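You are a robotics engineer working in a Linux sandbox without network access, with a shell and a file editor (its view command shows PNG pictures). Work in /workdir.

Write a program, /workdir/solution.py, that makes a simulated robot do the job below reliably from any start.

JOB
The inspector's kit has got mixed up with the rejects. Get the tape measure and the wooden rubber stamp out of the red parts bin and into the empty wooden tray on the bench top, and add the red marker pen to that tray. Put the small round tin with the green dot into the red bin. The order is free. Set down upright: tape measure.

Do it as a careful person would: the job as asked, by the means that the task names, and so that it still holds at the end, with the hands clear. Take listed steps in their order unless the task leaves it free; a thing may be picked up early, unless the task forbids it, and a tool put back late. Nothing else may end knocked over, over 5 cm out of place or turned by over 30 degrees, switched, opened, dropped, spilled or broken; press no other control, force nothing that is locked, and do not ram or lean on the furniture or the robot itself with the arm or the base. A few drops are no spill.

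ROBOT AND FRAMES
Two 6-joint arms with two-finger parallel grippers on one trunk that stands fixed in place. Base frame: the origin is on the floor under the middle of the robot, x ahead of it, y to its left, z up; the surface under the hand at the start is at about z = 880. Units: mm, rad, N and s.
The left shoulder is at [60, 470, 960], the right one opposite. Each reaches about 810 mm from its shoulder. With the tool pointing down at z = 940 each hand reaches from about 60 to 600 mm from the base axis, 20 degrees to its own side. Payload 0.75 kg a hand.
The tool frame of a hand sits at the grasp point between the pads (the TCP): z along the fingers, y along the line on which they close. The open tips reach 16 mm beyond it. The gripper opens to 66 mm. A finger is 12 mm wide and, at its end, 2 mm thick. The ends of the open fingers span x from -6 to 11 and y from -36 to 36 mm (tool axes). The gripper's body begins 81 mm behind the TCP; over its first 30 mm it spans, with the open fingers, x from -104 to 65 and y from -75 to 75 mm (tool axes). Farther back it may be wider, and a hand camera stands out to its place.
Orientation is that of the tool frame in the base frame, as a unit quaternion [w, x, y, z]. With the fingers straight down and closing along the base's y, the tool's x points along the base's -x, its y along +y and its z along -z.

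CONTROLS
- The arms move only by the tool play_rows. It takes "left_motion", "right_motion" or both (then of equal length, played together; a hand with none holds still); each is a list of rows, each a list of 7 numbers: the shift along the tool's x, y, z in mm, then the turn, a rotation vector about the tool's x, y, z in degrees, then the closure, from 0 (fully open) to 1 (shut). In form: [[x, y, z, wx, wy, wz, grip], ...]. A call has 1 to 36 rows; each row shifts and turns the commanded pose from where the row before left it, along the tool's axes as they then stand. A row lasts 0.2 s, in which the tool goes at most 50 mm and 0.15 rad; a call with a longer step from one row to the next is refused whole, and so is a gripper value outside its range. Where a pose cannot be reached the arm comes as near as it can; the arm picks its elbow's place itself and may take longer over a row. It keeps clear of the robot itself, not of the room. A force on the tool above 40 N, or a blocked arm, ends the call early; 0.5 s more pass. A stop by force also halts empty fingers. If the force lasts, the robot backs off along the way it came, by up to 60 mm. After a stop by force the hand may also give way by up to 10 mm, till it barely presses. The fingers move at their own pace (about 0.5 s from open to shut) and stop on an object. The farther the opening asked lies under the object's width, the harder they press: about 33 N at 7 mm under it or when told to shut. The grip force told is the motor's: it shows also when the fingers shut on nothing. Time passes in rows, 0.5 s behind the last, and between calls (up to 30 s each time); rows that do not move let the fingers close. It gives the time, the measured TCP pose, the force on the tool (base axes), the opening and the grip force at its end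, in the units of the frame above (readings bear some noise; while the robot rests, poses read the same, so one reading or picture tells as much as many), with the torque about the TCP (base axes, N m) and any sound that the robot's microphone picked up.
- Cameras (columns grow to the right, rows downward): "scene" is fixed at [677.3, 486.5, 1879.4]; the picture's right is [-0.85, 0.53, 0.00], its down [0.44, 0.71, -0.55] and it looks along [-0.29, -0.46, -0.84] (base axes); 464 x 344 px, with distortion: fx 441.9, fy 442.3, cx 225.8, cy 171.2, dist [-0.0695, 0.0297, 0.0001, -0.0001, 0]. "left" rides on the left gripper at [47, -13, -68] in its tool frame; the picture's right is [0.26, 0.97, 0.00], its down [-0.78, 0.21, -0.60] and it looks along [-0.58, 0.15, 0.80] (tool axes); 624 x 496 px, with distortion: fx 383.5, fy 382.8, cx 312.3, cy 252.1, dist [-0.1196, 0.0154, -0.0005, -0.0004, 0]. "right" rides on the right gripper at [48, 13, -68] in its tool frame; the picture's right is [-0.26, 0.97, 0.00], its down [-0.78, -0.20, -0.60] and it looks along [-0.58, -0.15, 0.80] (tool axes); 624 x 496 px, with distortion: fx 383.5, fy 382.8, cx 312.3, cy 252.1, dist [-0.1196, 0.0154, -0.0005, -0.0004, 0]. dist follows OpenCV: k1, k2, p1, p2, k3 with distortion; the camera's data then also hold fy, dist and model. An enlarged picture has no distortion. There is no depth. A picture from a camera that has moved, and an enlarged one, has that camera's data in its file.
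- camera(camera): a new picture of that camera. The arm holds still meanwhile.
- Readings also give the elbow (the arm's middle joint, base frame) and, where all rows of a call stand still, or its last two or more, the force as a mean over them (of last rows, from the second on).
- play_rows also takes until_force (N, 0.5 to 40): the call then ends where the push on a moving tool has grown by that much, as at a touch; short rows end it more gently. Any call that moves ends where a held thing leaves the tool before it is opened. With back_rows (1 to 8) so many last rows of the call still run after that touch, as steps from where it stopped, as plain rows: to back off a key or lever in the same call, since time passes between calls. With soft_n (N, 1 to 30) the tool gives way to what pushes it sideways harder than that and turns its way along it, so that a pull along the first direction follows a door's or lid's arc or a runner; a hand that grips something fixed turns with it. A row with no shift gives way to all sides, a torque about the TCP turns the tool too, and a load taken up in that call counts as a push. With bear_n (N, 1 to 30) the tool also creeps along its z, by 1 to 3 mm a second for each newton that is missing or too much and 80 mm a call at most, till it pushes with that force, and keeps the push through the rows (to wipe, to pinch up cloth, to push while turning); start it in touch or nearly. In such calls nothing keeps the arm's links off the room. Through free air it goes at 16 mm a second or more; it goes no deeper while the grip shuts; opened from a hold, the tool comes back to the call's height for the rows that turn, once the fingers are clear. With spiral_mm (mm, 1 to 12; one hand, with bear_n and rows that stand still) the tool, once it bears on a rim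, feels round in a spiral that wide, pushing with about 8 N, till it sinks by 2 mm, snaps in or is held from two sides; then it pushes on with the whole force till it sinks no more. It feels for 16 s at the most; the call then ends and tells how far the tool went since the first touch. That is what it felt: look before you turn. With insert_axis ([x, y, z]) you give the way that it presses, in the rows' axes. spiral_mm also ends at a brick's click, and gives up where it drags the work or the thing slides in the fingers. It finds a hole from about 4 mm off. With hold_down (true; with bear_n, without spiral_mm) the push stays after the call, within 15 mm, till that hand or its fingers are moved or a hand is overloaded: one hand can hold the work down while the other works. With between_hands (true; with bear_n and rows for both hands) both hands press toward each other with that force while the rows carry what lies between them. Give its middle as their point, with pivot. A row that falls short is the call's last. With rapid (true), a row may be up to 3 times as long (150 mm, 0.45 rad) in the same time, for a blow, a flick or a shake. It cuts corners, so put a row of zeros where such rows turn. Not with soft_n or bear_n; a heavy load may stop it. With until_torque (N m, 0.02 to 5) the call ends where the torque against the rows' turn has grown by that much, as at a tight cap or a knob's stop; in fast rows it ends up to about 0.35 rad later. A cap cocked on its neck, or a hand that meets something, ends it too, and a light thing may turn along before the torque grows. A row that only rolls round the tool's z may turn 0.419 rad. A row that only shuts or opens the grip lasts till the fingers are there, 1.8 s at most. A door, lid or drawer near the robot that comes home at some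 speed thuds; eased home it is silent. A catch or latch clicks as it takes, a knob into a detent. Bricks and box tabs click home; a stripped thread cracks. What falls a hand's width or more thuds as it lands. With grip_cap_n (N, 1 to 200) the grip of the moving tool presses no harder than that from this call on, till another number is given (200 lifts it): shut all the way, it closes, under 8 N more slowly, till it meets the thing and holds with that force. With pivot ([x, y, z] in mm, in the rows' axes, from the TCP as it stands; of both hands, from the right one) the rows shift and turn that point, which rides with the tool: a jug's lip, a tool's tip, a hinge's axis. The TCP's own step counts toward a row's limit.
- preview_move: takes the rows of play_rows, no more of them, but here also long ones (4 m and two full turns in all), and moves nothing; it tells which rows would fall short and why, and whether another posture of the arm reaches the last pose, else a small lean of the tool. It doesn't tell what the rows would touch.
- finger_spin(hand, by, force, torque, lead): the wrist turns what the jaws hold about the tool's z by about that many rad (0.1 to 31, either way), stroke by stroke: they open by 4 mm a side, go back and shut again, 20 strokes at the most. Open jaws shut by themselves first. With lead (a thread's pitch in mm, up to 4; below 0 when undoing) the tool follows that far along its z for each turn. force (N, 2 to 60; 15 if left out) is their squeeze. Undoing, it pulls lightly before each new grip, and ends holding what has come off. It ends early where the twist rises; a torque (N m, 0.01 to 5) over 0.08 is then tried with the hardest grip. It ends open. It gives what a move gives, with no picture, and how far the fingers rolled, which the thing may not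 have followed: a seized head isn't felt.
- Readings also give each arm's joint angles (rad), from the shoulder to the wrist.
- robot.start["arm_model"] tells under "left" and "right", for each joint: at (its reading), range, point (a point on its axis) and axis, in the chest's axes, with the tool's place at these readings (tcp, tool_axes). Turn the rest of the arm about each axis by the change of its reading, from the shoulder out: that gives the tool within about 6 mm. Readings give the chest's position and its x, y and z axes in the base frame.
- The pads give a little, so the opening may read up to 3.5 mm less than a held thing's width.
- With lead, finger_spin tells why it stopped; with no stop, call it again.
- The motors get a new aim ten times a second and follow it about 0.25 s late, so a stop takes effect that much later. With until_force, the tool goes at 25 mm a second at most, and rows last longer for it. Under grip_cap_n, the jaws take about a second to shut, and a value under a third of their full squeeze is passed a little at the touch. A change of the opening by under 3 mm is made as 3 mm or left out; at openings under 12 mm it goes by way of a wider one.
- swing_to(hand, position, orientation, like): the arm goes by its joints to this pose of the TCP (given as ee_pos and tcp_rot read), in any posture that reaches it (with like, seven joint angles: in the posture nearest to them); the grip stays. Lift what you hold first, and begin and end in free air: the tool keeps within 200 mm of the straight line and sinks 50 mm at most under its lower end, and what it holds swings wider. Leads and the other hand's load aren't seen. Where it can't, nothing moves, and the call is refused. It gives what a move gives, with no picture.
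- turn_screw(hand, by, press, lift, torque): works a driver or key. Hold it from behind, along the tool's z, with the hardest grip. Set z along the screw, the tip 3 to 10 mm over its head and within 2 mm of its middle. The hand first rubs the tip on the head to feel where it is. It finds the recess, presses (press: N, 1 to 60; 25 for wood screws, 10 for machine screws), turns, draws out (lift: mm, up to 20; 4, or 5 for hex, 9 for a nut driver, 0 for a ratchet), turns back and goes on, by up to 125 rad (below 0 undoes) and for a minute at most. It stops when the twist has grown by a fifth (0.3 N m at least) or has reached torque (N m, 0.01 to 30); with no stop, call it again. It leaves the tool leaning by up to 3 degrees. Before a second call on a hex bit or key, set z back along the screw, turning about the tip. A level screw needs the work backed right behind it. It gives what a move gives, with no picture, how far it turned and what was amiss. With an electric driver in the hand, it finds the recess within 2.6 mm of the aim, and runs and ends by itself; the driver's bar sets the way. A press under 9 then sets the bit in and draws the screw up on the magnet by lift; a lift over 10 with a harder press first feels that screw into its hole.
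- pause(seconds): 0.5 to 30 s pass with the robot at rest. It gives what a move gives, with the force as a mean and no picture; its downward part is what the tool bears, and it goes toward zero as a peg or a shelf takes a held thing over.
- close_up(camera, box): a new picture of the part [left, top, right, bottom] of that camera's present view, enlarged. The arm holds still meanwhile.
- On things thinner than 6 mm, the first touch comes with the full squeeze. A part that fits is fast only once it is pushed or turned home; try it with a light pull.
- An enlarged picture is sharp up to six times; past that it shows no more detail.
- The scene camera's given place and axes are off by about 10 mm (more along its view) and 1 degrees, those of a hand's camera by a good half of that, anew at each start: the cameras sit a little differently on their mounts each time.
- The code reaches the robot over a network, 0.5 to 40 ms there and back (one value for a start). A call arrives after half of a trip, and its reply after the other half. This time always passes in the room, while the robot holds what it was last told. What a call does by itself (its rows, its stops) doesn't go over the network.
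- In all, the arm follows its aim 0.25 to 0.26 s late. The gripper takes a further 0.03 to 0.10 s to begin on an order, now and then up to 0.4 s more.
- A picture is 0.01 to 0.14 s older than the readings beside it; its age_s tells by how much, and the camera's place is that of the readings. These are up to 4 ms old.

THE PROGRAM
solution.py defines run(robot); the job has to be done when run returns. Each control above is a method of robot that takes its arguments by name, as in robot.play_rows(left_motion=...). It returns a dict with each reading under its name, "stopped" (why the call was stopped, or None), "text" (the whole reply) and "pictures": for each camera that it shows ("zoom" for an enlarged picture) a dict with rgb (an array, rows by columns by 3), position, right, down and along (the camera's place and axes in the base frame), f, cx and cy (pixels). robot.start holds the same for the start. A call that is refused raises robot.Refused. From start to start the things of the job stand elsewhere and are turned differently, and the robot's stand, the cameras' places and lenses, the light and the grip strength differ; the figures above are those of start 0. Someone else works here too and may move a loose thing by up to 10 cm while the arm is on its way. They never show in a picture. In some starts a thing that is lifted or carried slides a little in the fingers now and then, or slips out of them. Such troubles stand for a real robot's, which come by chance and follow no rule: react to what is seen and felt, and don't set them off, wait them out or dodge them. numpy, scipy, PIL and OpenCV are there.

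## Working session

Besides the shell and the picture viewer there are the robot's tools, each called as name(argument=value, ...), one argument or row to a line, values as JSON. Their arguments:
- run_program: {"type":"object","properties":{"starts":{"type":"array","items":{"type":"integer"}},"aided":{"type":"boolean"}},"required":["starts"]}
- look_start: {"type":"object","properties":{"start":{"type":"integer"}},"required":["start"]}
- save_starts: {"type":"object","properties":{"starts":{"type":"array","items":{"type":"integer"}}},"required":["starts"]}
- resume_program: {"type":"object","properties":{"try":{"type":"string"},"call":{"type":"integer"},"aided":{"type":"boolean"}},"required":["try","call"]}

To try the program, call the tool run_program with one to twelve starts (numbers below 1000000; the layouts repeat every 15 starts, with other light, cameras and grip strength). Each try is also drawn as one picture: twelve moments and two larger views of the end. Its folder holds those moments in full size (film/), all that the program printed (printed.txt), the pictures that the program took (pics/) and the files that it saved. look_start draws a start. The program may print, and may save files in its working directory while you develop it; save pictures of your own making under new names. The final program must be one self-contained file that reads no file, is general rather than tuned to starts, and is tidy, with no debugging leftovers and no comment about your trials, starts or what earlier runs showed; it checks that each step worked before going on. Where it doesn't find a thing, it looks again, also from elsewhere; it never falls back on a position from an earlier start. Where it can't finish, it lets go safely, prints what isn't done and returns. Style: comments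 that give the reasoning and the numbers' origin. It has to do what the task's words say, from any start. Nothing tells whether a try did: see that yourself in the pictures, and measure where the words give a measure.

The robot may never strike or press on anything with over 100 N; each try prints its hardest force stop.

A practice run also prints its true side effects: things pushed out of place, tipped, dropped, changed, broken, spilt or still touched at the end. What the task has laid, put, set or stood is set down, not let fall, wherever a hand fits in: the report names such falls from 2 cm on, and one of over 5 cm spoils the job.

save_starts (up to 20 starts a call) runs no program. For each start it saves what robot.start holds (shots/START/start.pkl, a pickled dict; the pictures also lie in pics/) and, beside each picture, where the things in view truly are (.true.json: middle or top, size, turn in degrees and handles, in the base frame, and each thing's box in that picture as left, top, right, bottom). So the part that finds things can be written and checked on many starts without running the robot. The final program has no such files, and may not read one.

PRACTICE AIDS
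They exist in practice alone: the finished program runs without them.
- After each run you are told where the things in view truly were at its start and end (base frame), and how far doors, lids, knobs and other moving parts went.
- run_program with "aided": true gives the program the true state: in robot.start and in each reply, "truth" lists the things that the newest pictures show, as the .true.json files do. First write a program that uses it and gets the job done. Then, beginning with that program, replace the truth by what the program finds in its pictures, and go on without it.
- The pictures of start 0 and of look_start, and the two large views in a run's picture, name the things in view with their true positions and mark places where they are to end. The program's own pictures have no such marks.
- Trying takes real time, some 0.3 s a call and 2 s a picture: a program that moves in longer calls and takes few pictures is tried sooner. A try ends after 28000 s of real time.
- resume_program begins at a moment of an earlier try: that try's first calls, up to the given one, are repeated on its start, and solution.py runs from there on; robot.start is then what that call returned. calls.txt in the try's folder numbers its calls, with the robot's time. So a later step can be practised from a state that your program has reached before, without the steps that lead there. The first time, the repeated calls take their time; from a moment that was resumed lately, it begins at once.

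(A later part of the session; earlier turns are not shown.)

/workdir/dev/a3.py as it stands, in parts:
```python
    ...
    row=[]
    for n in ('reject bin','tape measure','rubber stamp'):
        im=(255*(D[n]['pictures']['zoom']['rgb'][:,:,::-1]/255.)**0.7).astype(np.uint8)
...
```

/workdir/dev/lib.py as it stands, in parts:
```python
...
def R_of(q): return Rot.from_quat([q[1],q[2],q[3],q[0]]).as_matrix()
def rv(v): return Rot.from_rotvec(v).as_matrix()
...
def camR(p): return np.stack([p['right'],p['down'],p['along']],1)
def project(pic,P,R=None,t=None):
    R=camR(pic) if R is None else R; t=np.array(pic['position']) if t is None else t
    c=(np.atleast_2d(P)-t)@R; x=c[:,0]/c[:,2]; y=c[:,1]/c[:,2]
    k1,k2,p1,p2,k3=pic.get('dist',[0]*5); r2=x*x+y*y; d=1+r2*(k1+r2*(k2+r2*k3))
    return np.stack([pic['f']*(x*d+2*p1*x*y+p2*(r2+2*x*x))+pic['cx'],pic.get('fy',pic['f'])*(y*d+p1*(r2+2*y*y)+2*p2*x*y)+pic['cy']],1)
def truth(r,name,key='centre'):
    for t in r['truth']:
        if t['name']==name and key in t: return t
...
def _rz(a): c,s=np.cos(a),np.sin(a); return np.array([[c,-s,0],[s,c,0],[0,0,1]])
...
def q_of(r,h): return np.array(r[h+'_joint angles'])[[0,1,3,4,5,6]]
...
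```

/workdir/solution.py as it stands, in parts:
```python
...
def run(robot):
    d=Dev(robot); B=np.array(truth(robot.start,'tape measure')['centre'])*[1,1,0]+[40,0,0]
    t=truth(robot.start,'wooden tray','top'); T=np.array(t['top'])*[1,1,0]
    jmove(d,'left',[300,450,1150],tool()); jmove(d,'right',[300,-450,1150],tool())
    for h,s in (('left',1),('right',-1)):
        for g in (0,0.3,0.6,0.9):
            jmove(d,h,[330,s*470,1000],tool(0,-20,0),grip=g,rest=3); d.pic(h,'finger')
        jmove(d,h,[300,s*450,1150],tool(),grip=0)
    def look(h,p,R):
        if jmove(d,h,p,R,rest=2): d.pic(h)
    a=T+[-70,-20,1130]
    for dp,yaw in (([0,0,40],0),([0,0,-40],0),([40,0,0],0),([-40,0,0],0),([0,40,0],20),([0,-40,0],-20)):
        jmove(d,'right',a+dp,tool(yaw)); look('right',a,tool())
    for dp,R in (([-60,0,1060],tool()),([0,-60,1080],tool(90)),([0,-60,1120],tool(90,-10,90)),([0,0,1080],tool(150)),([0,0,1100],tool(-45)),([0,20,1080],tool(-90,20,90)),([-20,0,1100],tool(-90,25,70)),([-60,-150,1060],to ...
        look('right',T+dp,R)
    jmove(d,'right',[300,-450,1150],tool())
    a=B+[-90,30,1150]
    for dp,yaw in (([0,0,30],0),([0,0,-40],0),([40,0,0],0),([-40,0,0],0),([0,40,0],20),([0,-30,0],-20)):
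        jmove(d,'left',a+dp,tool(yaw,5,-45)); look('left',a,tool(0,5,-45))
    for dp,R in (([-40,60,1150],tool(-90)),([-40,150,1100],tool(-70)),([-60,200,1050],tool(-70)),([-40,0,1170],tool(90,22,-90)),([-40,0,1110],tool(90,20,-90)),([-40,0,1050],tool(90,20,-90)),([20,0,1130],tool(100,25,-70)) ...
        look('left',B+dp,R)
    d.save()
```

```bash
cd /workdir; cat > dev/a4.py <<'EOF'
import sys; sys.path.insert(0,'/workdir/dev')
from lib import *
L=pickle.load(open('runs/007_start8/log.pkl','rb'))
ims=[]
for tag,r,x in L:
    if tag=='finger':
        pic=r['pictures'][x]; print(x,r[x+'_finger_gap'],pic['rgb'].shape,pic['f'],pic['cx'],pic['cy'],pic['dist'])
        R=R_of(r[x+'_tcp_rot']); p=np.array(r[x+'_ee_pos']); print('   ',np.round((pic['position']-p)@R,1),np.round(R.T@camR(pic),3).T.tolist())
        im=(255*(pic['rgb'][:,:,::-1]/255.)**0.5).astype(np.uint8).copy()
        g=r[x+'_finger_gap']/2
        for s in (-1,1):
            P=np.array([[-6,s*g,16],[11,s*g,16],[11,s*(g+3),16],[-6,s*(g+3),16]])
            cv2.polylines(im,[project(pic,p+P@R.T).astype(np.int32)],True,(0,255,0),1)
        ims.append(im)
ims=[ims[i] for i in (0,1,2,4,5,6)]
cv2.imwrite('viz/a.png',np.vstack([np.hstack(ims[k:k+3]) for k in (0,3)]))
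for i in range(15):
    s=pickle.load(open(f'shots/{i}/start.pkl','rb')); o=[]
    for x in ('left','right'):
        pic=s['pictures'][x]; R=R_of(s[x+'_tcp_rot']); p=np.array(s[x+'_ee_pos'])
        o+=[np.round((pic['position']-p)@R,0),np.round(R.T@pic['along'],2),pic['f']]
    print(i,*o,s['pictures']['scene']['f'])
EOF
python3 dev/a4.py
```

```text
left 66.0 (496, 624, 3) 383.5 312.3 252.1 [-0.1196  0.0154 -0.0005 -0.0004  0.    ]
    [ 47.9 -12.3 -67.9] [[0.255, 0.967, 0.0], [-0.776, 0.205, -0.597], [-0.577, 0.152, 0.802]]
left 46.0 (496, 624, 3) 383.5 312.3 252.1 [-0.1196  0.0154 -0.0005 -0.0004  0.    ]
    [ 47.9 -12.6 -67.5] [[0.256, 0.967, 0.001], [-0.776, 0.206, -0.596], [-0.577, 0.152, 0.803]]
left 26.0 (496, 624, 3) 383.5 312.3 252.1 [-0.1196  0.0154 -0.0005 -0.0004  0.    ]
    [ 47.8 -12.5 -67.5] [[0.256, 0.967, 0.001], [-0.775, 0.206, -0.597], [-0.578, 0.153, 0.802]]
left 6.0 (496, 624, 3) 383.5 312.3 252.1 [-0.1196  0.0154 -0.0005 -0.0004  0.    ]
    [ 47.6 -12.4 -67.5] [[0.257, 0.967, 0.0], [-0.776, 0.206, -0.596], [-0.576, 0.153, 0.803]]
right 66.0 (496, 624, 3) 383.5 312.3 252.1 [-0.1196  0.0154 -0.0005 -0.0004  0.    ]
    [ 48.2  13.3 -67.2] [[-0.256, 0.967, 0.001], [-0.776, -0.205, -0.597], [-0.577, -0.154, 0.802]]
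right 46.0 (496, 624, 3) 383.5 312.3 252.1 [-0.1196  0.0154 -0.0005 -0.0004  0.    ]
    [ 48.1  13.2 -67.3] [[-0.255, 0.967, -0.001], [-0.776, -0.205, -0.597], [-0.577, -0.151, 0.803]]
right 26.0 (496, 624, 3) 383.5 312.3 252.1 [-0.1196  0.0154 -0.0005 -0.0004  0.    ]
    [ 48.1  13.2 -67.4] [[-0.255, 0.967, -0.001], [-0.775, -0.206, -0.597], [-0.577, -0.151, 0.802]]
right 6.0 (496, 624, 3) 383.5 312.3 252.1 [-0.1196  0.0154 -0.0005 -0.0004  0.    ]
    [ 48.2  12.9 -67. ] [[-0.254, 0.967, 0.001], [-0.776, -0.203, -0.597], [-0.577, -0.153, 0.802]]
0 [ 47. -12. -68.] [-0.58  0.15  0.8 ] 383.5 [ 47.  12. -68.] [-0.58 -0.15  0.8 ] 383.5 441.9
1 [ 48. -13. -67.] [-0.58  0.15  0.8 ] 383.5 [ 49.  13. -67.] [-0.58 -0.15  0.8 ] 383.5 381.3
2 [ 48. -12. -67.] [-0.58  0.15  0.8 ] 383.5 [ 48.  13. -67.] [-0.58 -0.15  0.8 ] 383.5 408.6
3 [ 47. -13. -68.] [-0.58  0.15  0.8 ] 383.5 [ 48.  12. -68.] [-0.58 -0.15  0.8 ] 383.5 319.4
4 [ 47. -12. -68.] [-0.58  0.16  0.8 ] 383.5 [ 47.  13. -67.] [-0.58 -0.15  0.8 ] 383.5 441.9
5 [ 47. -13. -68.] [-0.58  0.15  0.8 ] 383.5 [ 48.  12. -67.] [-0.58 -0.15  0.8 ] 383.5 407.1
6 [ 48. -12. -68.] [-0.58  0.15  0.8 ] 383.5 [ 47.  13. -68.] [-0.58 -0.15  0.8 ] 383.5 348.3
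7 [ 48. -13. -68.] [-0.58  0.15  0.8 ] 383.5 [ 48.  13. -68.] [-0.58 -0.15  0.8 ] 383.5 441.9
8 [ 48. -13. -68.] [-0.58  0.15  0.8 ] 383.5 [ 48.  13. -67.] [-0.58 -0.15  0.8 ] 383.5 441.9
9 [ 48. -13. -68.] [-0.58  0.15  0.8 ] 383.5 [ 48.  13. -68.] [-0.58 -0.15  0.8 ] 383.5 406.8
10 [ 47. -12. -68.] [-0.57  0.15  0.8 ] 383.5 [ 47.  12. -67.] [-0.58 -0.15  0.8 ] 383.5 335.3
11 [ 47. -12. -68.] [-0.58  0.15  0.8 ] 383.5 [ 47.  13. -67.] [-0.58 -0.15  0.8 ] 383.5 371.8
12 [ 48. -13. -68.] [-0.58  0.15  0.8 ] 383.5 [ 48.  14. -68.] [-0.58 -0.15  0.8 ] 383.5 416.9
13 [ 48. -13. -67.] [-0.58  0.16  0.8 ] 383.5 [ 48.  13. -67.] [-0.58 -0.15  0.8 ] 383.5 420.2
14 [ 47. -12. -67.] [-0.58  0.15  0.8 ] 383.5 [ 47.  13. -67.] [-0.58 -0.15  0.8 ] 383.5 336.2
```

View /workdir/viz/a.png

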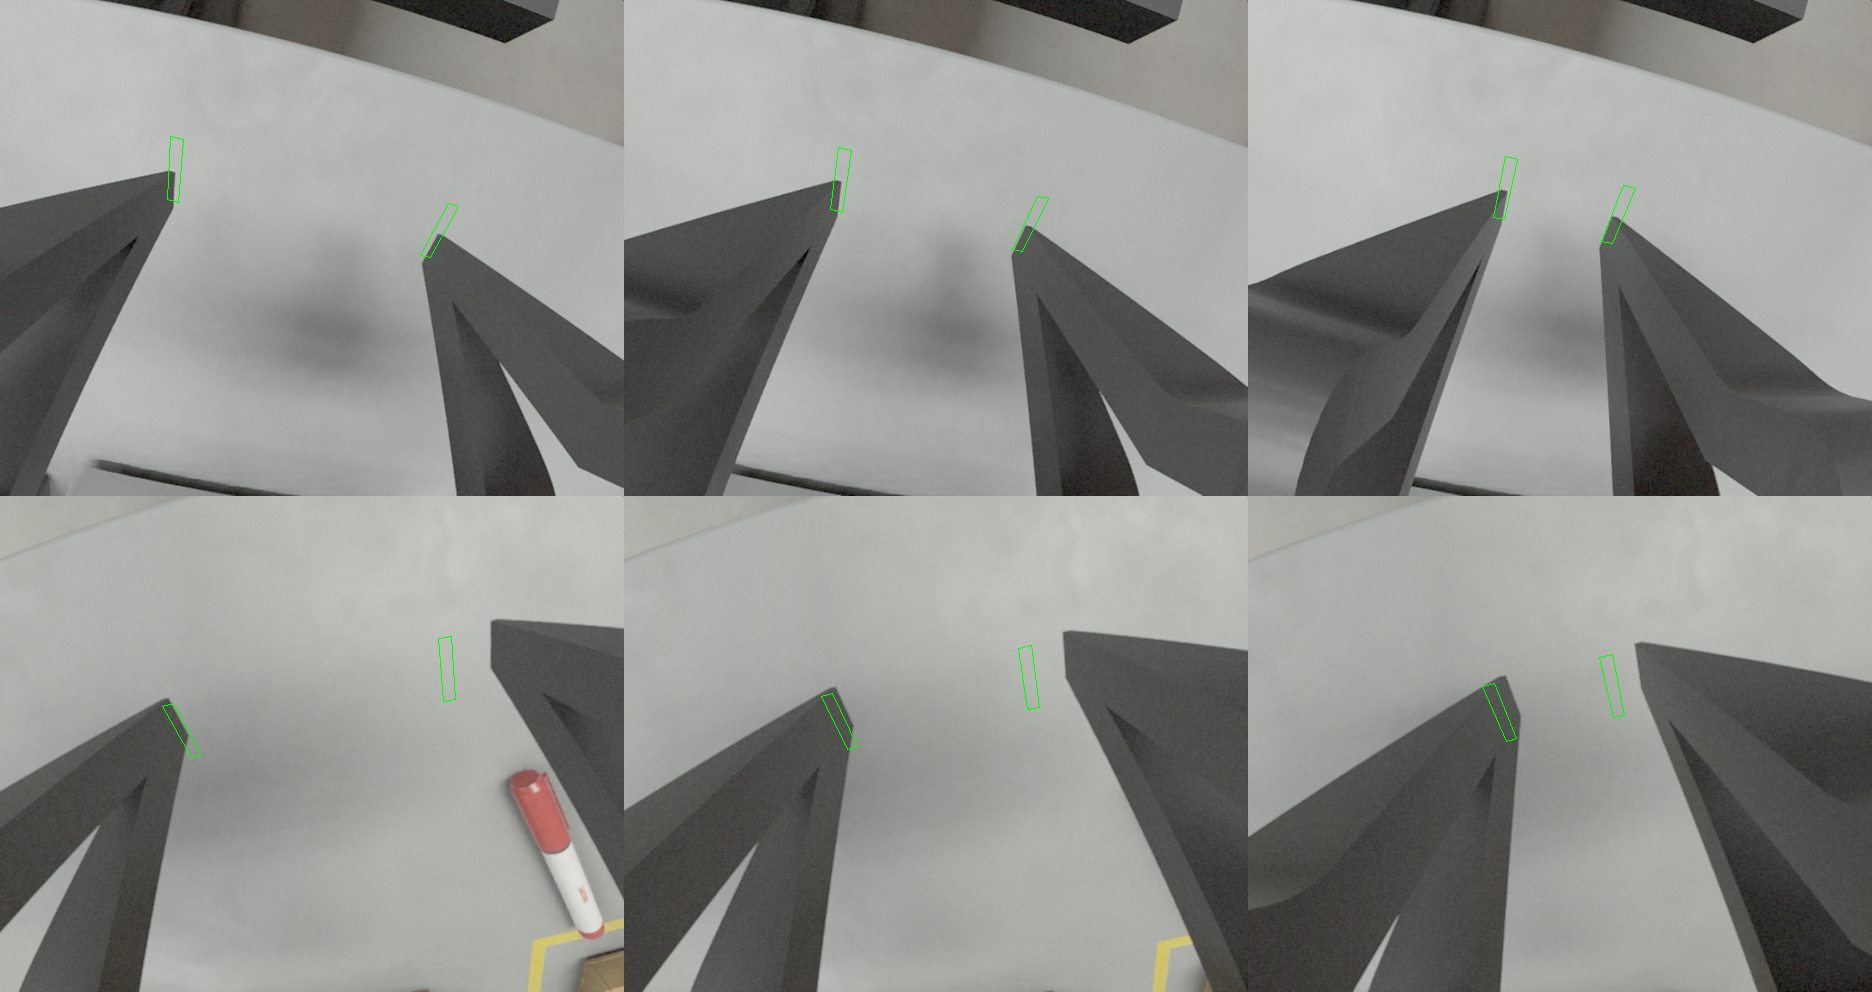

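```bash
cd /workdir; cat > dev/vis.py <<'EOF'
from lib import *
from scipy.optimize import least_squares
_maps={}
def ramp(x,a,b): return np.clip((x-a)/(b-a),0,1)
class View:
    def __init__(s,pic):
        rgb=pic['rgb']; h,w=rgb.shape[:2]; s.f=pic['f']; s.c=np.array([pic['cx'],pic['cy']]); s.valid=np.ones((h,w),bool)
        if 'dist' in pic:
            K=np.array([[pic['f'],0,pic['cx']],[0,pic['fy'],pic['cy']],[0,0,1]]); m=int(.07*w); s.c=s.c+m
            N=np.array([[s.f,0,s.c[0]],[0,s.f,s.c[1]],[0,0,1]])
            mx,my=cv2.initUndistortRectifyMap(K,np.array(pic['dist'],float),None,N,(w+2*m,h+2*m),cv2.CV_32FC1)
            rgb=cv2.remap(rgb,mx,my,cv2.INTER_LINEAR,borderMode=cv2.BORDER_REPLICATE); s.valid=(mx>1)&(my>1)&(mx<w-2)&(my<h-2)
        s.raw=rgb; s.R=Rot.from_matrix(camR(pic)).as_matrix(); s.t=np.array(pic['position'],float)
        im=cv2.GaussianBlur(rgb.astype(np.float32),(0,0),0.8)
        lg=np.log(im+4); a=lg[...,0]-lg[...,1]; b=lg[...,1]-lg[...,2]
        grey=s.valid&(im[...,1]>75)&(np.hypot(a,b)<.22)
        ref=np.median(im[grey],0) if grey.sum()>500 else np.array([135.,135,135])
        s.ref=ref; im=im*(140/ref); lg=np.log(im+6); s.a=a=lg[...,0]-lg[...,1]; s.b=b=lg[...,1]-lg[...,2]; s.v=v=im.max(2); s.im=im
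        s.red=ramp(a-np.maximum(b,0)*.9,.08,.35)*ramp(v,18,32)
        s.wood=ramp(b,.12,.35)*ramp(a,.04,.13)*ramp(b-.6*a,-.03,.1)*ramp(v,18,32)
    def cam(s,P): return (P-s.t)@s.R
    def px(s,P): c=s.cam(P); return c[...,:2]/c[...,2:]*s.f+s.c
    def hull(s,P,near=12):
        c=s.cam(P); front=c[:,2]>near
        if not front.all():
            if not front.any(): return None
            i,j=np.nonzero(front[:,None]&~front[None,:]); k=((c[i,2]-near)/(c[i,2]-c[j,2]))[:,None]
            P=np.vstack([P[front],P[i]+k*(P[j]-P[i])])
        u=s.px(P); i=cv2.convexHull(u.astype(np.float32),returnPoints=False)[:,0]
        return P[i],u[i]
    def mask(s,parts,grow=0):
        m=np.zeros(s.valid.shape,np.uint8)
        for P in parts:
            h=s.hull(P)
            if h is not None: cv2.fillPoly(m,[np.round(h[1]*8).astype(np.int32)],1,shift=3)
        return cv2.dilate(m,np.ones((2*grow+1,)*2,np.uint8)) if grow else m
    def at(s,m,u):
        u=u.astype(np.float32); sh=u.shape[:-1]; u=u.reshape(len(u),-1,2)
        return cv2.remap(m.astype(np.float32),u[...,0],u[...,1],cv2.INTER_LINEAR,borderValue=0).reshape(sh)
    def outline(s,parts,step=6,ids=False):
        m=s.mask(parts); X=[];N=[];I=[]
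        for k,P in enumerate(parts):
            h=s.hull(P)
            if h is None: continue
            Q,u=h; d=np.roll(u,-1,0)-u; L=np.linalg.norm(d,axis=1); cum=np.r_[0,np.cumsum(L)]
            t=np.arange(step/2,cum[-1],step); i=np.searchsorted(cum,t,'right')-1; j=(i+1)%len(u); w=(t-cum[i])/L[i]
            z=s.cam(Q)[:,2]; w=(w*z[i]/(w*z[i]+(1-w)*z[j]))[:,None]
            X.append(Q[i]+w*(Q[j]-Q[i])); N.append(d[i][:,::-1]*[1,-1]/L[i][:,None])
            if ids:
                idx=np.array([np.argmin(np.linalg.norm(P-q,axis=1)) for q in Q]); ok=np.linalg.norm(P[idx]-Q,axis=1)<1e-6
                I.append(np.c_[np.full(len(i),k),idx[i],idx[j],w[:,0],ok[i]&ok[j]])
        if not X: return (np.zeros((0,3)),np.zeros((0,2)))+((np.zeros((0,5)),) if ids else ())
        X=np.vstack(X);N=np.vstack(N);u=s.px(X)
        if len(X)==0: return (X,N)+((np.zeros((0,5)),) if ids else ())
        ok=(s.at(s.valid,u)>.9)&(s.at(m,u+2.5*N)<.1)
        return (X[ok],N[ok])+((np.vstack(I)[ok],) if ids else ())
    def edges(s,X,N,inside,outside,reach,w=4):
        """offset of the best inside->outside step along each normal, and its strength"""
        if len(X)==0: return np.zeros((0,2)),np.zeros(0)
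        u=s.px(X); t=np.arange(-reach-w,reach+w+1); U=u[:,None]+t[None,:,None]*N[:,None]
        A=s.at(inside,U); B=s.at(outside,U); cA=np.cumsum(np.pad(A,((0,0),(1,0))),1); cB=np.cumsum(np.pad(B,((0,0),(1,0))),1)
        k=np.arange(w,len(t)-w); mean=lambda c,a,b:(c[:,b]-c[:,a])/w
        S=np.minimum(mean(cA,k-w,k)-mean(cA,k+1,k+1+w),mean(cB,k+1,k+1+w)-mean(cB,k-w,k))
        best=np.argmax(S*(1-.4*(t[k]/reach)**2),1); r=np.arange(len(X)); st=S[r,best]
        win=k[best][:,None]+np.arange(-w+1,w); a=A[r[:,None],win]; hi=a[:,:1]; lo=a[:,-1:]
        off=t[k[best]]+np.clip((a-lo)/np.maximum(hi-lo,1e-3),0,1).sum(1)-(w-.5)
        return u+off[:,None]*N,st
def box(x0,x1,y0,y1,z0,z1): return np.array([[x,y,z] for x in(x0,x1) for y in(y0,y1) for z in(z0,z1)],float)
def draw(v,parts,im=None,col=(0,255,0)):
    if im is None: im=(255*(v.raw[:,:,::-1]/255.)**0.7).astype(np.uint8).copy()*v.valid[...,None]
    X,N=v.outline(parts,3)
    for u in v.px(X): cv2.circle(im,tuple(np.round(u).astype(int)),0,col,-1)
    return im
def grid(ims,n,scale=1,path='/workdir/viz/a.png'):
    H=max(i.shape[0] for i in ims);W=max(i.shape[1] for i in ims)
    ims=[np.pad(i,((0,H-i.shape[0]),(0,W-i.shape[1]),(0,0))) for i in ims]; ims+=[np.zeros_like(ims[0])]*(-len(ims)%n)
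    g=np.vstack([np.hstack(ims[k:k+n]) for k in range(0,len(ims),n)])
    cv2.imwrite(path,cv2.resize(g,None,fx=scale,fy=scale,interpolation=cv2.INTER_AREA))
EOF
cat > dev/fit_finger.py <<'EOF'
import sys; sys.path.insert(0,'/workdir/dev')
from vis import *
import glob
def finger(m,gap):
    xa,xb,ta,yi,xa2,xb2,yi2,yo2=m; out=[]
    for s in(-1,1):
        g=gap/2; out.append(np.array([[x,s*(g+y),16] for x in(xa,xb) for y in(yi,ta)]+[[x,s*(g+y),-30] for x in(xa2,xb2) for y in(yi2,yo2)]))
    return out
NOM={}
for h,sg in(('left',1),('right',-1)):
    R=np.array([[.256*sg,.967,0],[-.776,.205*sg,-.597],[-.577,.152*sg,.802]]).T; NOM[h]=(Rot.from_matrix(R).as_matrix(),np.array([47.7,-12.7*sg,-67.5]))
cams=[]
def add(h,items):
    vs=[]
    for r in items:
        v=View(r['pictures'][h]); v.gap=r[h+'_finger_gap']; v.dark=(1-ramp(v.v,25,85))*v.valid; v.light=ramp(v.v,25,85)*v.valid; vs.append(v)
    cams.append([h,vs,np.zeros(6)])
for f in sorted(glob.glob('runs/007*/log.pkl')):
    L=pickle.load(open(f,'rb'))
    for h in('left','right'): add(h,[r for t,r,x in L if t=='finger' and x==h][:3])
for i in (0,1,3,4,5,6,7,9,10,11,13,14):
    s=pickle.load(open(f'shots/{i}/start.pkl','rb'))
    for h in('left','right'): add(h,[s])
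m=np.array([9,-3,2,0,18,-18,3,18.])
def setcam(v,h,x): v.R=rv(x[3:])@NOM[h][0]; v.t=NOM[h][1]+x[:3]
for it,reach in enumerate([60,50,40,25,15,10,6,4,4,4]):
    obs=[]
    for ci,(h,vs,x) in enumerate(cams):
        for v in vs:
            setcam(v,h,x); X,N,I=v.outline(finger(m,v.gap),8,True); U,st=v.edges(X,N,v.dark,v.light,reach); ok=(st>.5)&(X[:,2]>-22)
            obs.append((ci,v,N[ok],U[ok],I[ok]))
    def res(z):
        mm=z[:8]; out=[(mm-m)/(3 if it>2 else .3)]
        for ci,v,N,U,I in obs:
            x=z[8+6*ci:14+6*ci]; setcam(v,cams[ci][0],x); P=np.array(finger(mm,v.gap)); k,i,j=I[:,:3].T.astype(int)
            X=P[k,i]+I[:,3:4]*(P[k,j]-P[k,i]); e=((v.px(X)-U)*N).sum(1); sc=max(reach/5,.7); out.append(np.sign(e)*sc*np.sqrt(np.log1p((e/sc)**2))/max(1,reach/5))
        out.append((z[8:].reshape(-1,6)/[4,4,4,.01,.01,.01]).ravel())
        return np.concatenate(out)
    z=least_squares(res,np.r_[m,np.concatenate([c[2] for c in cams])],max_nfev=5,x_scale='jac').x
    m=z[:8]
    for ci,c in enumerate(cams): c[2]=z[8+6*ci:14+6*ci]
    print(reach,np.round(m,2),np.round(np.median(np.abs(res(z))),2))
X=np.array([c[2] for c in cams]); X[:,3:]*=57.3; print(np.round(X[:8],1)); print(X.mean(0).round(2),X.std(0).round(2))
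ims=[]
for h,vs,x in cams[:2]+cams[6:12]:
    v=vs[0]; setcam(v,h,x); ims.append(draw(v,finger(m,v.gap)))
grid(ims,4,.65)
EOF
time python3 dev/fit_finger.py
```

```text
60 [  8.12  -2.65   1.87   0.26  18.33 -17.71   3.78  18.31] 0.09
50 [  7.77  -2.28   1.86   0.19  18.31 -17.51   4.11  18.54] 0.05
40 [  7.72  -2.07   1.88   0.19  18.26 -17.44   4.16  18.8 ] 0.05
25 [  8.8   -0.91   1.73   0.11  18.41 -17.11   4.45  21.39] 0.04
15 [  8.92  -0.83   1.65   0.15  18.38 -17.08   4.54  21.8 ] 0.06
10 [  8.92  -0.83   1.68   0.15  18.37 -17.11   4.57  21.84] 0.07
6 [  8.94  -0.81   1.65   0.15  18.35 -17.16   4.6   21.92] 0.11
4 [  8.95  -0.8    1.64   0.14  18.34 -17.18   4.61  21.97] 0.13
4 [  8.95  -0.8    1.64   0.14  18.34 -17.19   4.61  21.98] 0.13
4 [  8.95  -0.8    1.63   0.14  18.34 -17.18   4.61  21.98] 0.13
[[ 5.1 -4.3 -0.5 -0.9 -0.2 -0.7]
 [-1.9 -1.2  1.4 -0.1  0.2  0.1]
 [ 9.1  1.3 -9.9 -0.1 -0.   0.5]
 [ 6.6  0.7 -4.9 -0.5  0.2 -0.3]
 [ 5.7  1.7  2.9  0.5 -0.2  0. ]
 [-8.4 -6.  13.7  0.3 -0.3 -0.1]
 [-5.2  3.6 11.1 -0.5  0.2  0.1]
 [-6.   1.8  2.2  0.1 -0.   0.3]]
[ 0.    0.25 -0.57 -0.05 -0.    0.06] [6.21 2.6  6.37 0.36 0.32 0.33]
real	0m27.556s
user	0m37.133s
sys	0m0.982s
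```

View /workdir/viz/a.png

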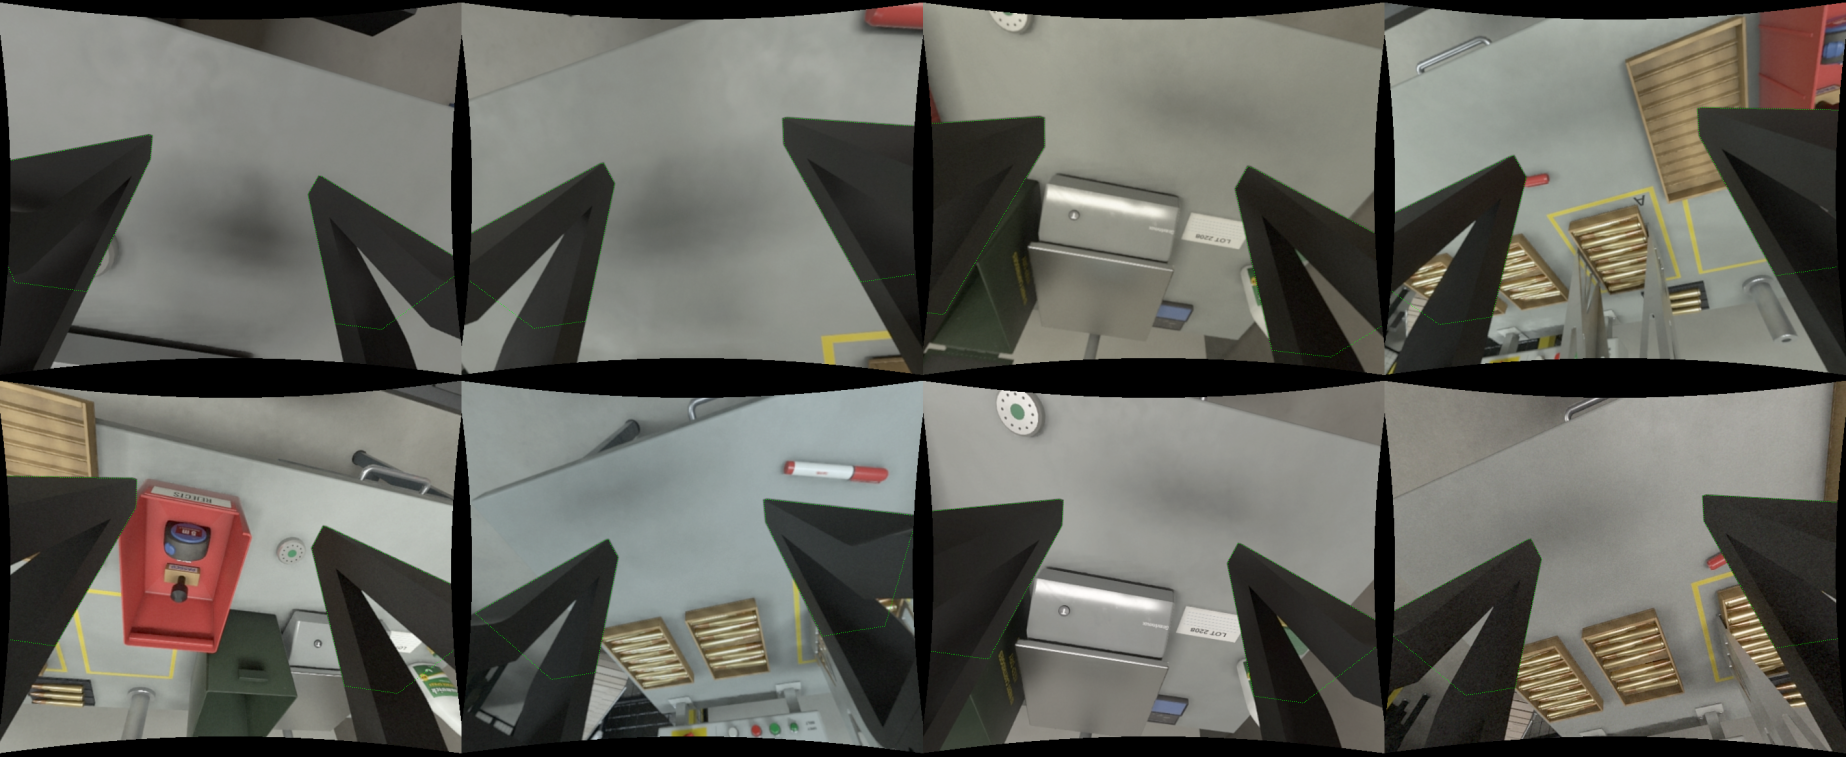

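```bash
cd /workdir; cat >> dev/vis.py <<'EOF'
def finger(gap,z=-30):
    k=(16-z)/46; a=np.array([8.95,-.8,.15,1.63]); b=a+k*(np.array([18.34,-17.18,4.61,21.98])-a)
    return [np.array([[x,s*(gap/2+y),zz] for e,zz in((a,16),(b,z)) for x in e[:2] for y in e[2:]]) for s in(-1,1)]
NOM={}
for h,sg in(('left',1),('right',-1)):
    R=np.array([[.256*sg,.967,0],[-.776,.205*sg,-.597],[-.577,.152*sg,.802]]).T; NOM[h]=(Rot.from_matrix(R).as_matrix(),np.array([47.7,-12.7*sg,-67.5]))
def robust(e,sc): return np.sign(e)*sc*np.sqrt(np.log1p((e/sc)**2))
def mount(h,items):
    vs=[]; x=np.zeros(6)
    for r in items:
        v=View(r['pictures'][h]); v.gap=r[h+'_finger_gap']; v.dark=(1-ramp(v.v,25,85))*v.valid; v.light=ramp(v.v,25,85)*v.valid; vs.append(v)
    def setcam(v,x): v.R=rv(x[3:])@NOM[h][0]; v.t=NOM[h][1]+x[:3]
    for reach in [60,50,40,25,15,8,4,4]:
        obs=[]
        for v in vs:
            setcam(v,x); X,N=v.outline(finger(v.gap),8); U,st=v.edges(X,N,v.dark,v.light,reach); ok=(st>.5)&(X[:,2]>-22); obs.append((v,X[ok],N[ok],U[ok]))
        def res(x):
            out=[x/[7,4,7,.007,.007,.007]]
            for v,X,N,U in obs: setcam(v,x); out.append(robust(((v.px(X)-U)*N).sum(1),max(reach/5,.7))/max(1,reach/5))
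            return np.concatenate(out)
        x=least_squares(res,x,max_nfev=8,x_scale='jac').x
    return rv(x[3:])@NOM[h][0],NOM[h][1]+x[:3]
def bin_parts(m):
    xt,yt,xb,yb,r,nw,nz,H=m; t=3
    def ring(z):
        k=z/H; a=xb+k*(xt-xb); b=yb+k*(yt-yb)
        return np.array([[sx*(a-r+r*np.cos(p)),sy*(b-r+r*np.sin(p)),z] for sx in(-1,1) for sy in(-1,1) for p in(0,np.pi/4,np.pi/2)]).reshape(2,2,3,3)
    lo,mid,hi=ring(0),ring(nz),ring(H); P=[np.vstack([lo.reshape(-1,3),mid.reshape(-1,3)])]
    P.append(np.vstack([mid[1].reshape(-1,3),hi[1].reshape(-1,3)]))
    for s in(0,1):
        P.append(np.vstack([g[:,s,1:].reshape(-1,3) for g in(mid,hi)]+[g[:,s,2]-[0,(2*s-1)*t,0] for g in(mid,hi)]))
        P.append(np.vstack([g[0,s] for g in(mid,hi)]+[[[g[0,s,0,0]+dx,(2*s-1)*nw,g[0,s,0,2]] for dx in(0,t)] for g in(mid,hi)]))
    return P
def tray_parts(m): return [box(-m[0],m[0],-m[1],m[1],0,m[2])]
def place(parts,x,y,yaw,z=880): return [P@_rz(yaw).T+[x,y,z] for P in parts]
from lib import _rz,_ry
EOF
cat > dev/fit_bin.py <<'EOF'
import sys; sys.path.insert(0,'/workdir/dev')
from vis import *
import glob
from scipy.sparse import lil_matrix
mb=np.array([116,73,112,69,6,62,66,125.]); mt=np.array([125,73,27.]); m0=np.r_[mb,mt]
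V=[];S=[]
for f in sorted(glob.glob('runs/007*/log.pkl')):
    L=pickle.load(open(f,'rb')); st=L[0][1]
    B=np.array(truth(st,'tape measure')['centre'][:2])+[40,0]; t=truth(st,'wooden tray','top'); S.append([B,np.r_[t['top'][:2],np.radians(t['yaw']+90)],np.zeros(3)])
    M={h:mount(h,[r for t,r,x in L if t=='finger' and x==h][:3]) for h in('left','right')}
    prev={}
    for tag,r,h in L:
        if tag=='move': prev[h[0]]=prev.get(h[0],[])+[q_of(r,h[0])]
        if tag!='pic': continue
        v=View(r['pictures'][h]); v.h=h; v.s=len(S)-1; v.q=q_of(r,h); v.prev=prev[h][-2]; v.p0=np.array(r[h+'_ee_pos']); v.M=M[h]; v.R0=v.R@NOM[h][0].T; v.x=np.zeros(6)
        v.R,v.t=M[h]; free=v.valid&(v.mask(finger(66,-55),4)==0)
        v.maps=[(v.red*free,(1-v.red)*free),(v.wood*free,(1-v.wood)*(1-v.red)*ramp(v.v,35,55)*free)]
        del v.im,v.a,v.b,v.v,v.red,v.wood; V.append(v)
def setcam(v,x): R=rv(x[3:])@v.R0; v.R=R@v.M[0]; v.t=v.p0+x[:3]+R@v.M[1]
def world(m,s,dt): return [place(bin_parts(m[:8]),*S[s][0],0),place(tray_parts(m[8:]),*(S[s][1]+dt))]
m=m0.copy(); PR=np.array([10,10,10,.06,.06,.06])
def match(v,reach):
    setcam(v,v.x); v.obs=[]
    for parts,(A,B) in zip(world(m,v.s,S[v.s][2]),v.maps):
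        X,N,I=v.outline(parts,7,True); U,st=v.edges(X,N,A,B,reach); ok=(st>.4)&(I[:,4]>0); v.obs.append((N[ok],U[ok],I[ok],X[ok]))
for reach in [60,50,40,25,15,10,6]:
    for v in V:
        match(v,reach)
        def res(x):
            setcam(v,x); return np.concatenate([x/PR]+[robust(((v.px(X)-U)*N).sum(1),max(reach/5,1))/max(1.5,reach/3) for N,U,I,X in v.obs])
        v.x=least_squares(res,v.x,max_nfev=8,x_scale='jac').x
for reach in [8,8,6,6,4,4]:
    for v in V: match(v,reach)
    n=11+3*len(S)
    def res(z,split=False):
        W=[world(z[:11],s,z[11+3*s:14+3*s]) for s in range(len(S))]; W=[[(np.vstack(p),np.r_[0,np.cumsum([len(a) for a in p])]) for p in w] for w in W]
        out=[np.r_[(z[:11]-m0)/[3,3,4,4,3,4,5,.1,.1,.1,.3],(z[11:n].reshape(-1,3)/[.3,.3,.005]).ravel()]]
        for vi,v in enumerate(V):
            x=z[n+6*vi:n+6*vi+6]; setcam(v,x); o=[x/PR]
            for (P,c),(N,U,I,_) in zip(W[v.s],v.obs):
                k,i,j=I[:,:3].T.astype(int); X=P[c[k]+i]+I[:,3:4]*(P[c[k]+j]-P[c[k]+i]); o.append(robust(((v.px(X)-U)*N).sum(1),1)/1.5)
            out.append(np.concatenate(o))
        return out if split else np.concatenate(out)
    z=np.r_[m,np.concatenate([s[2] for s in S]),np.concatenate([v.x for v in V])]
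    sp=res(z,True); J=lil_matrix((sum(map(len,sp)),len(z))); J[:,:n]=1; c=np.cumsum([len(a) for a in sp])
    for vi in range(len(V)): J[c[vi]:c[vi+1],n+6*vi:n+6*vi+6]=1
    z=least_squares(res,z,jac_sparsity=J,max_nfev=6,x_scale='jac').x
    m=z[:11]
    for s in range(len(S)): S[s][2]=z[11+3*s:14+3*s]
    for vi,v in enumerate(V): v.x=z[n+6*vi:n+6*vi+6]
    print(reach,m.round(1),np.median(np.abs(res(z))).round(2))
out=[]
for v in V:
    def res(x):
        setcam(v,x); return np.concatenate([x/PR]+[robust(((v.px(X)-U)*N).sum(1),1)/1.5 for N,U,I,X in v.obs])
    match(v,4); o=least_squares(res,v.x,x_scale='jac'); C=np.linalg.inv(o.jac.T@o.jac); setcam(v,o.x)
    out.append(dict(s=v.s,h=v.h,q=v.q,prev=v.prev,p0=v.p0,R0=v.R0,x=o.x,C=C,n=[len(a[0]) for a in v.obs]))
    if v.s==0: print(v.h[0],v.p0.round(),o.x[:3].round(1),np.degrees(o.x[3:]).round(1),'sd',np.sqrt(np.trace(C[:3,:3])).round(1),np.degrees(np.sqrt(np.trace(C[3:,3:]))).round(1),out[-1]['n'])
pickle.dump(out,open('dev/poses.pkl','wb'))
ims=[]
for v in [V[i] for i in (3,5,10,16,17,19,20,23)]:
    w=world(m,v.s,S[v.s][2]); ims.append(draw(v,w[1],draw(v,w[0]),(255,255,0)))
grid(ims,4,.66)
EOF
time python3 dev/fit_bin.py
```

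```text
8 [118.6  76.  113.6  71.9   6.   63.1  70.4 125.  124.9  72.6  25.4] 0.16
8 [118.6  76.  113.6  72.    5.8  63.1  70.5 125.  124.9  72.6  25.3] 0.15
6 [118.6  76.  113.6  72.    5.8  63.1  70.5 125.  124.9  72.6  25.3] 0.15
6 [118.6  76.  113.6  72.    5.8  63.1  70.5 125.  124.9  72.6  25.3] 0.15
4 [118.6  76.  113.6  72.    5.8  63.1  70.5 125.  124.9  72.6  25.3] 0.15
4 [118.6  76.  113.6  72.    5.8  63.1  70.5 125.  124.9  72.6  25.3] 0.15
r [ 339. -125. 1117.] [-6.2  4.1 -0.4] [ 0.2 -2.9 -1.3] sd 3.4 0.6 [23, 89]
r [ 335. -130. 1128.] [-5.9  4.3 -0.1] [ 0.1 -2.8 -1.4] sd 3.8 0.7 [22, 89]
r [ 339. -125. 1116.] [-5.5  3.8 -0.3] [ 0.2 -2.8 -1.3] sd 3.6 0.7 [22, 88]
r [ 334. -129. 1128.] [-5.8  3.7  0.2] [ 0.3 -2.7 -1.4] sd 3.7 0.7 [22, 90]
r [ 338. -124. 1116.] [-5.8  3.9 -0. ] [ 0.2 -2.9 -1.3] sd 3.3 0.6 [22, 89]
r [ 334. -130. 1127.] [-5.7  4.8  0.3] [-0.  -2.8 -1.3] sd 3.6 0.6 [23, 90]
r [ 345. -110. 1061.] [-0.7  3.7 -0.4] [ 0.3 -2.8 -1. ] sd 1.9 0.4 [22, 109]
r [ 404. -170. 1076.] [1.1 4.3 0.3] [-0.6 -2.3 -1. ] sd 0.8 0.2 [129, 119]
r [ 405. -170. 1117.] [0.8 5.9 0.7] [-0.6 -2.5 -1.3] sd 1.3 0.3 [106, 122]
r [ 406. -111. 1079.] [-1.7  4.4 -0.2] [-0.2 -2.6 -1.5] sd 0.9 0.2 [130, 108]
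r [ 405. -110. 1098.] [-0.3  2.5  0.9] [ 0.5 -2.4 -1.6] sd 2.4 0.6 [24, 91]
r [ 408.  -88. 1063.] [-0.1  3.1 -0.8] [-0.3 -1.9 -1.3] sd 0.9 0.2 [104, 142]
r [ 388. -108. 1085.] [-1.6  2.9  1. ] [-0.2 -2.1 -1. ] sd 1.0 0.3 [99, 123]
r [ 347. -256. 1053.] [0.9 2.1 0.6] [-0.9 -2.5 -0.6] sd 2.0 0.4 [48, 110]
r [ 345. -308. 1015.] [6.3 4.4 8.7] [-3.5 -1.6  0.3] sd 5.6 0.9 [32, 58]
r [ 362. -162. 1047.] [ 1.1  3.8 -0.3] [-0.1 -2.5 -0.6] sd 1.2 0.3 [71, 99]
l [ 329.  103. 1153.] [-0.3  0.8  1.8] [ 0.2  1.9 -1.9] sd 0.8 0.2 [129, 16]
l [ 329.  102. 1152.] [-0.2  0.7  1.9] [ 0.2  1.9 -1.9] sd 0.9 0.2 [131, 17]
l [ 329.  102. 1153.] [-0.3  0.6  1.9] [ 0.2  1.9 -1.9] sd 0.9 0.2 [129, 17]
l [ 328.  102. 1152.] [-0.2  0.5  2.1] [ 0.2  1.9 -1.9] sd 0.9 0.2 [129, 15]
l [ 330.  103. 1153.] [-0.2  0.6  1.8] [ 0.2  1.8 -1.9] sd 0.8 0.2 [129, 15]
l [ 330.  103. 1153.] [-0.2  0.6  1.8] [ 0.2  1.8 -1.9] sd 0.8 0.2 [129, 17]
l [ 382.  218. 1092.] [-0.5  1.5  1.4] [-0.8  1.5 -1.5] sd 1.0 0.3 [144, 14]
l [ 361.  268. 1044.] [-0.6  1.7  0.4] [-1.1  1.5 -1.1] sd 4.3 1.0 [94, 0]
l [ 382.   72. 1170.] [-0.5  1.9  2.3] [-0.1  0.8 -2.1] sd 1.2 0.3 [162, 48]
l [ 384.   68. 1097.] [-0.   2.   2.1] [-0.6  1.2 -1.4] sd 0.9 0.3 [128, 12]
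l [ 384.   70. 1037.] [-0.1  1.4  2.2] [-0.5  1.  -1.2] sd 0.7 0.4 [140, 3]
l [ 437.   70. 1131.] [-0.2  2.   1.9] [-0.4  0.7 -1.8] sd 0.9 0.3 [168, 34]
l [ 360.  -28. 1107.] [ 0.8  0.7 -0.3] [ 0.3  1.2 -1.4] sd 0.8 0.2 [120, 110]
l [ 350.  -79. 1063.] [ 4.8 -0.3 -4. ] [ 1.1  3.1 -0.8] sd 1.1 0.3 [74, 123]
l [ 350.  -36. 1084.] [ 0.8  2.1 -1. ] [ 0.3  1.3 -1.1] sd 1.3 0.3 [113, 80]
l [ 351.  -47. 1083.] [ 1.2  0.1 -0.2] [ 0.8  1.3 -1.2] sd 1.3 0.3 [47, 89]
l [ 350.  -49. 1083.] [ 1.2  0.7 -2.7] [ 1.   1.6 -1.3] sd 1.5 0.4 [73, 87]
real	0m25.412s
user	0m28.696s
sys	0m1.378s
```

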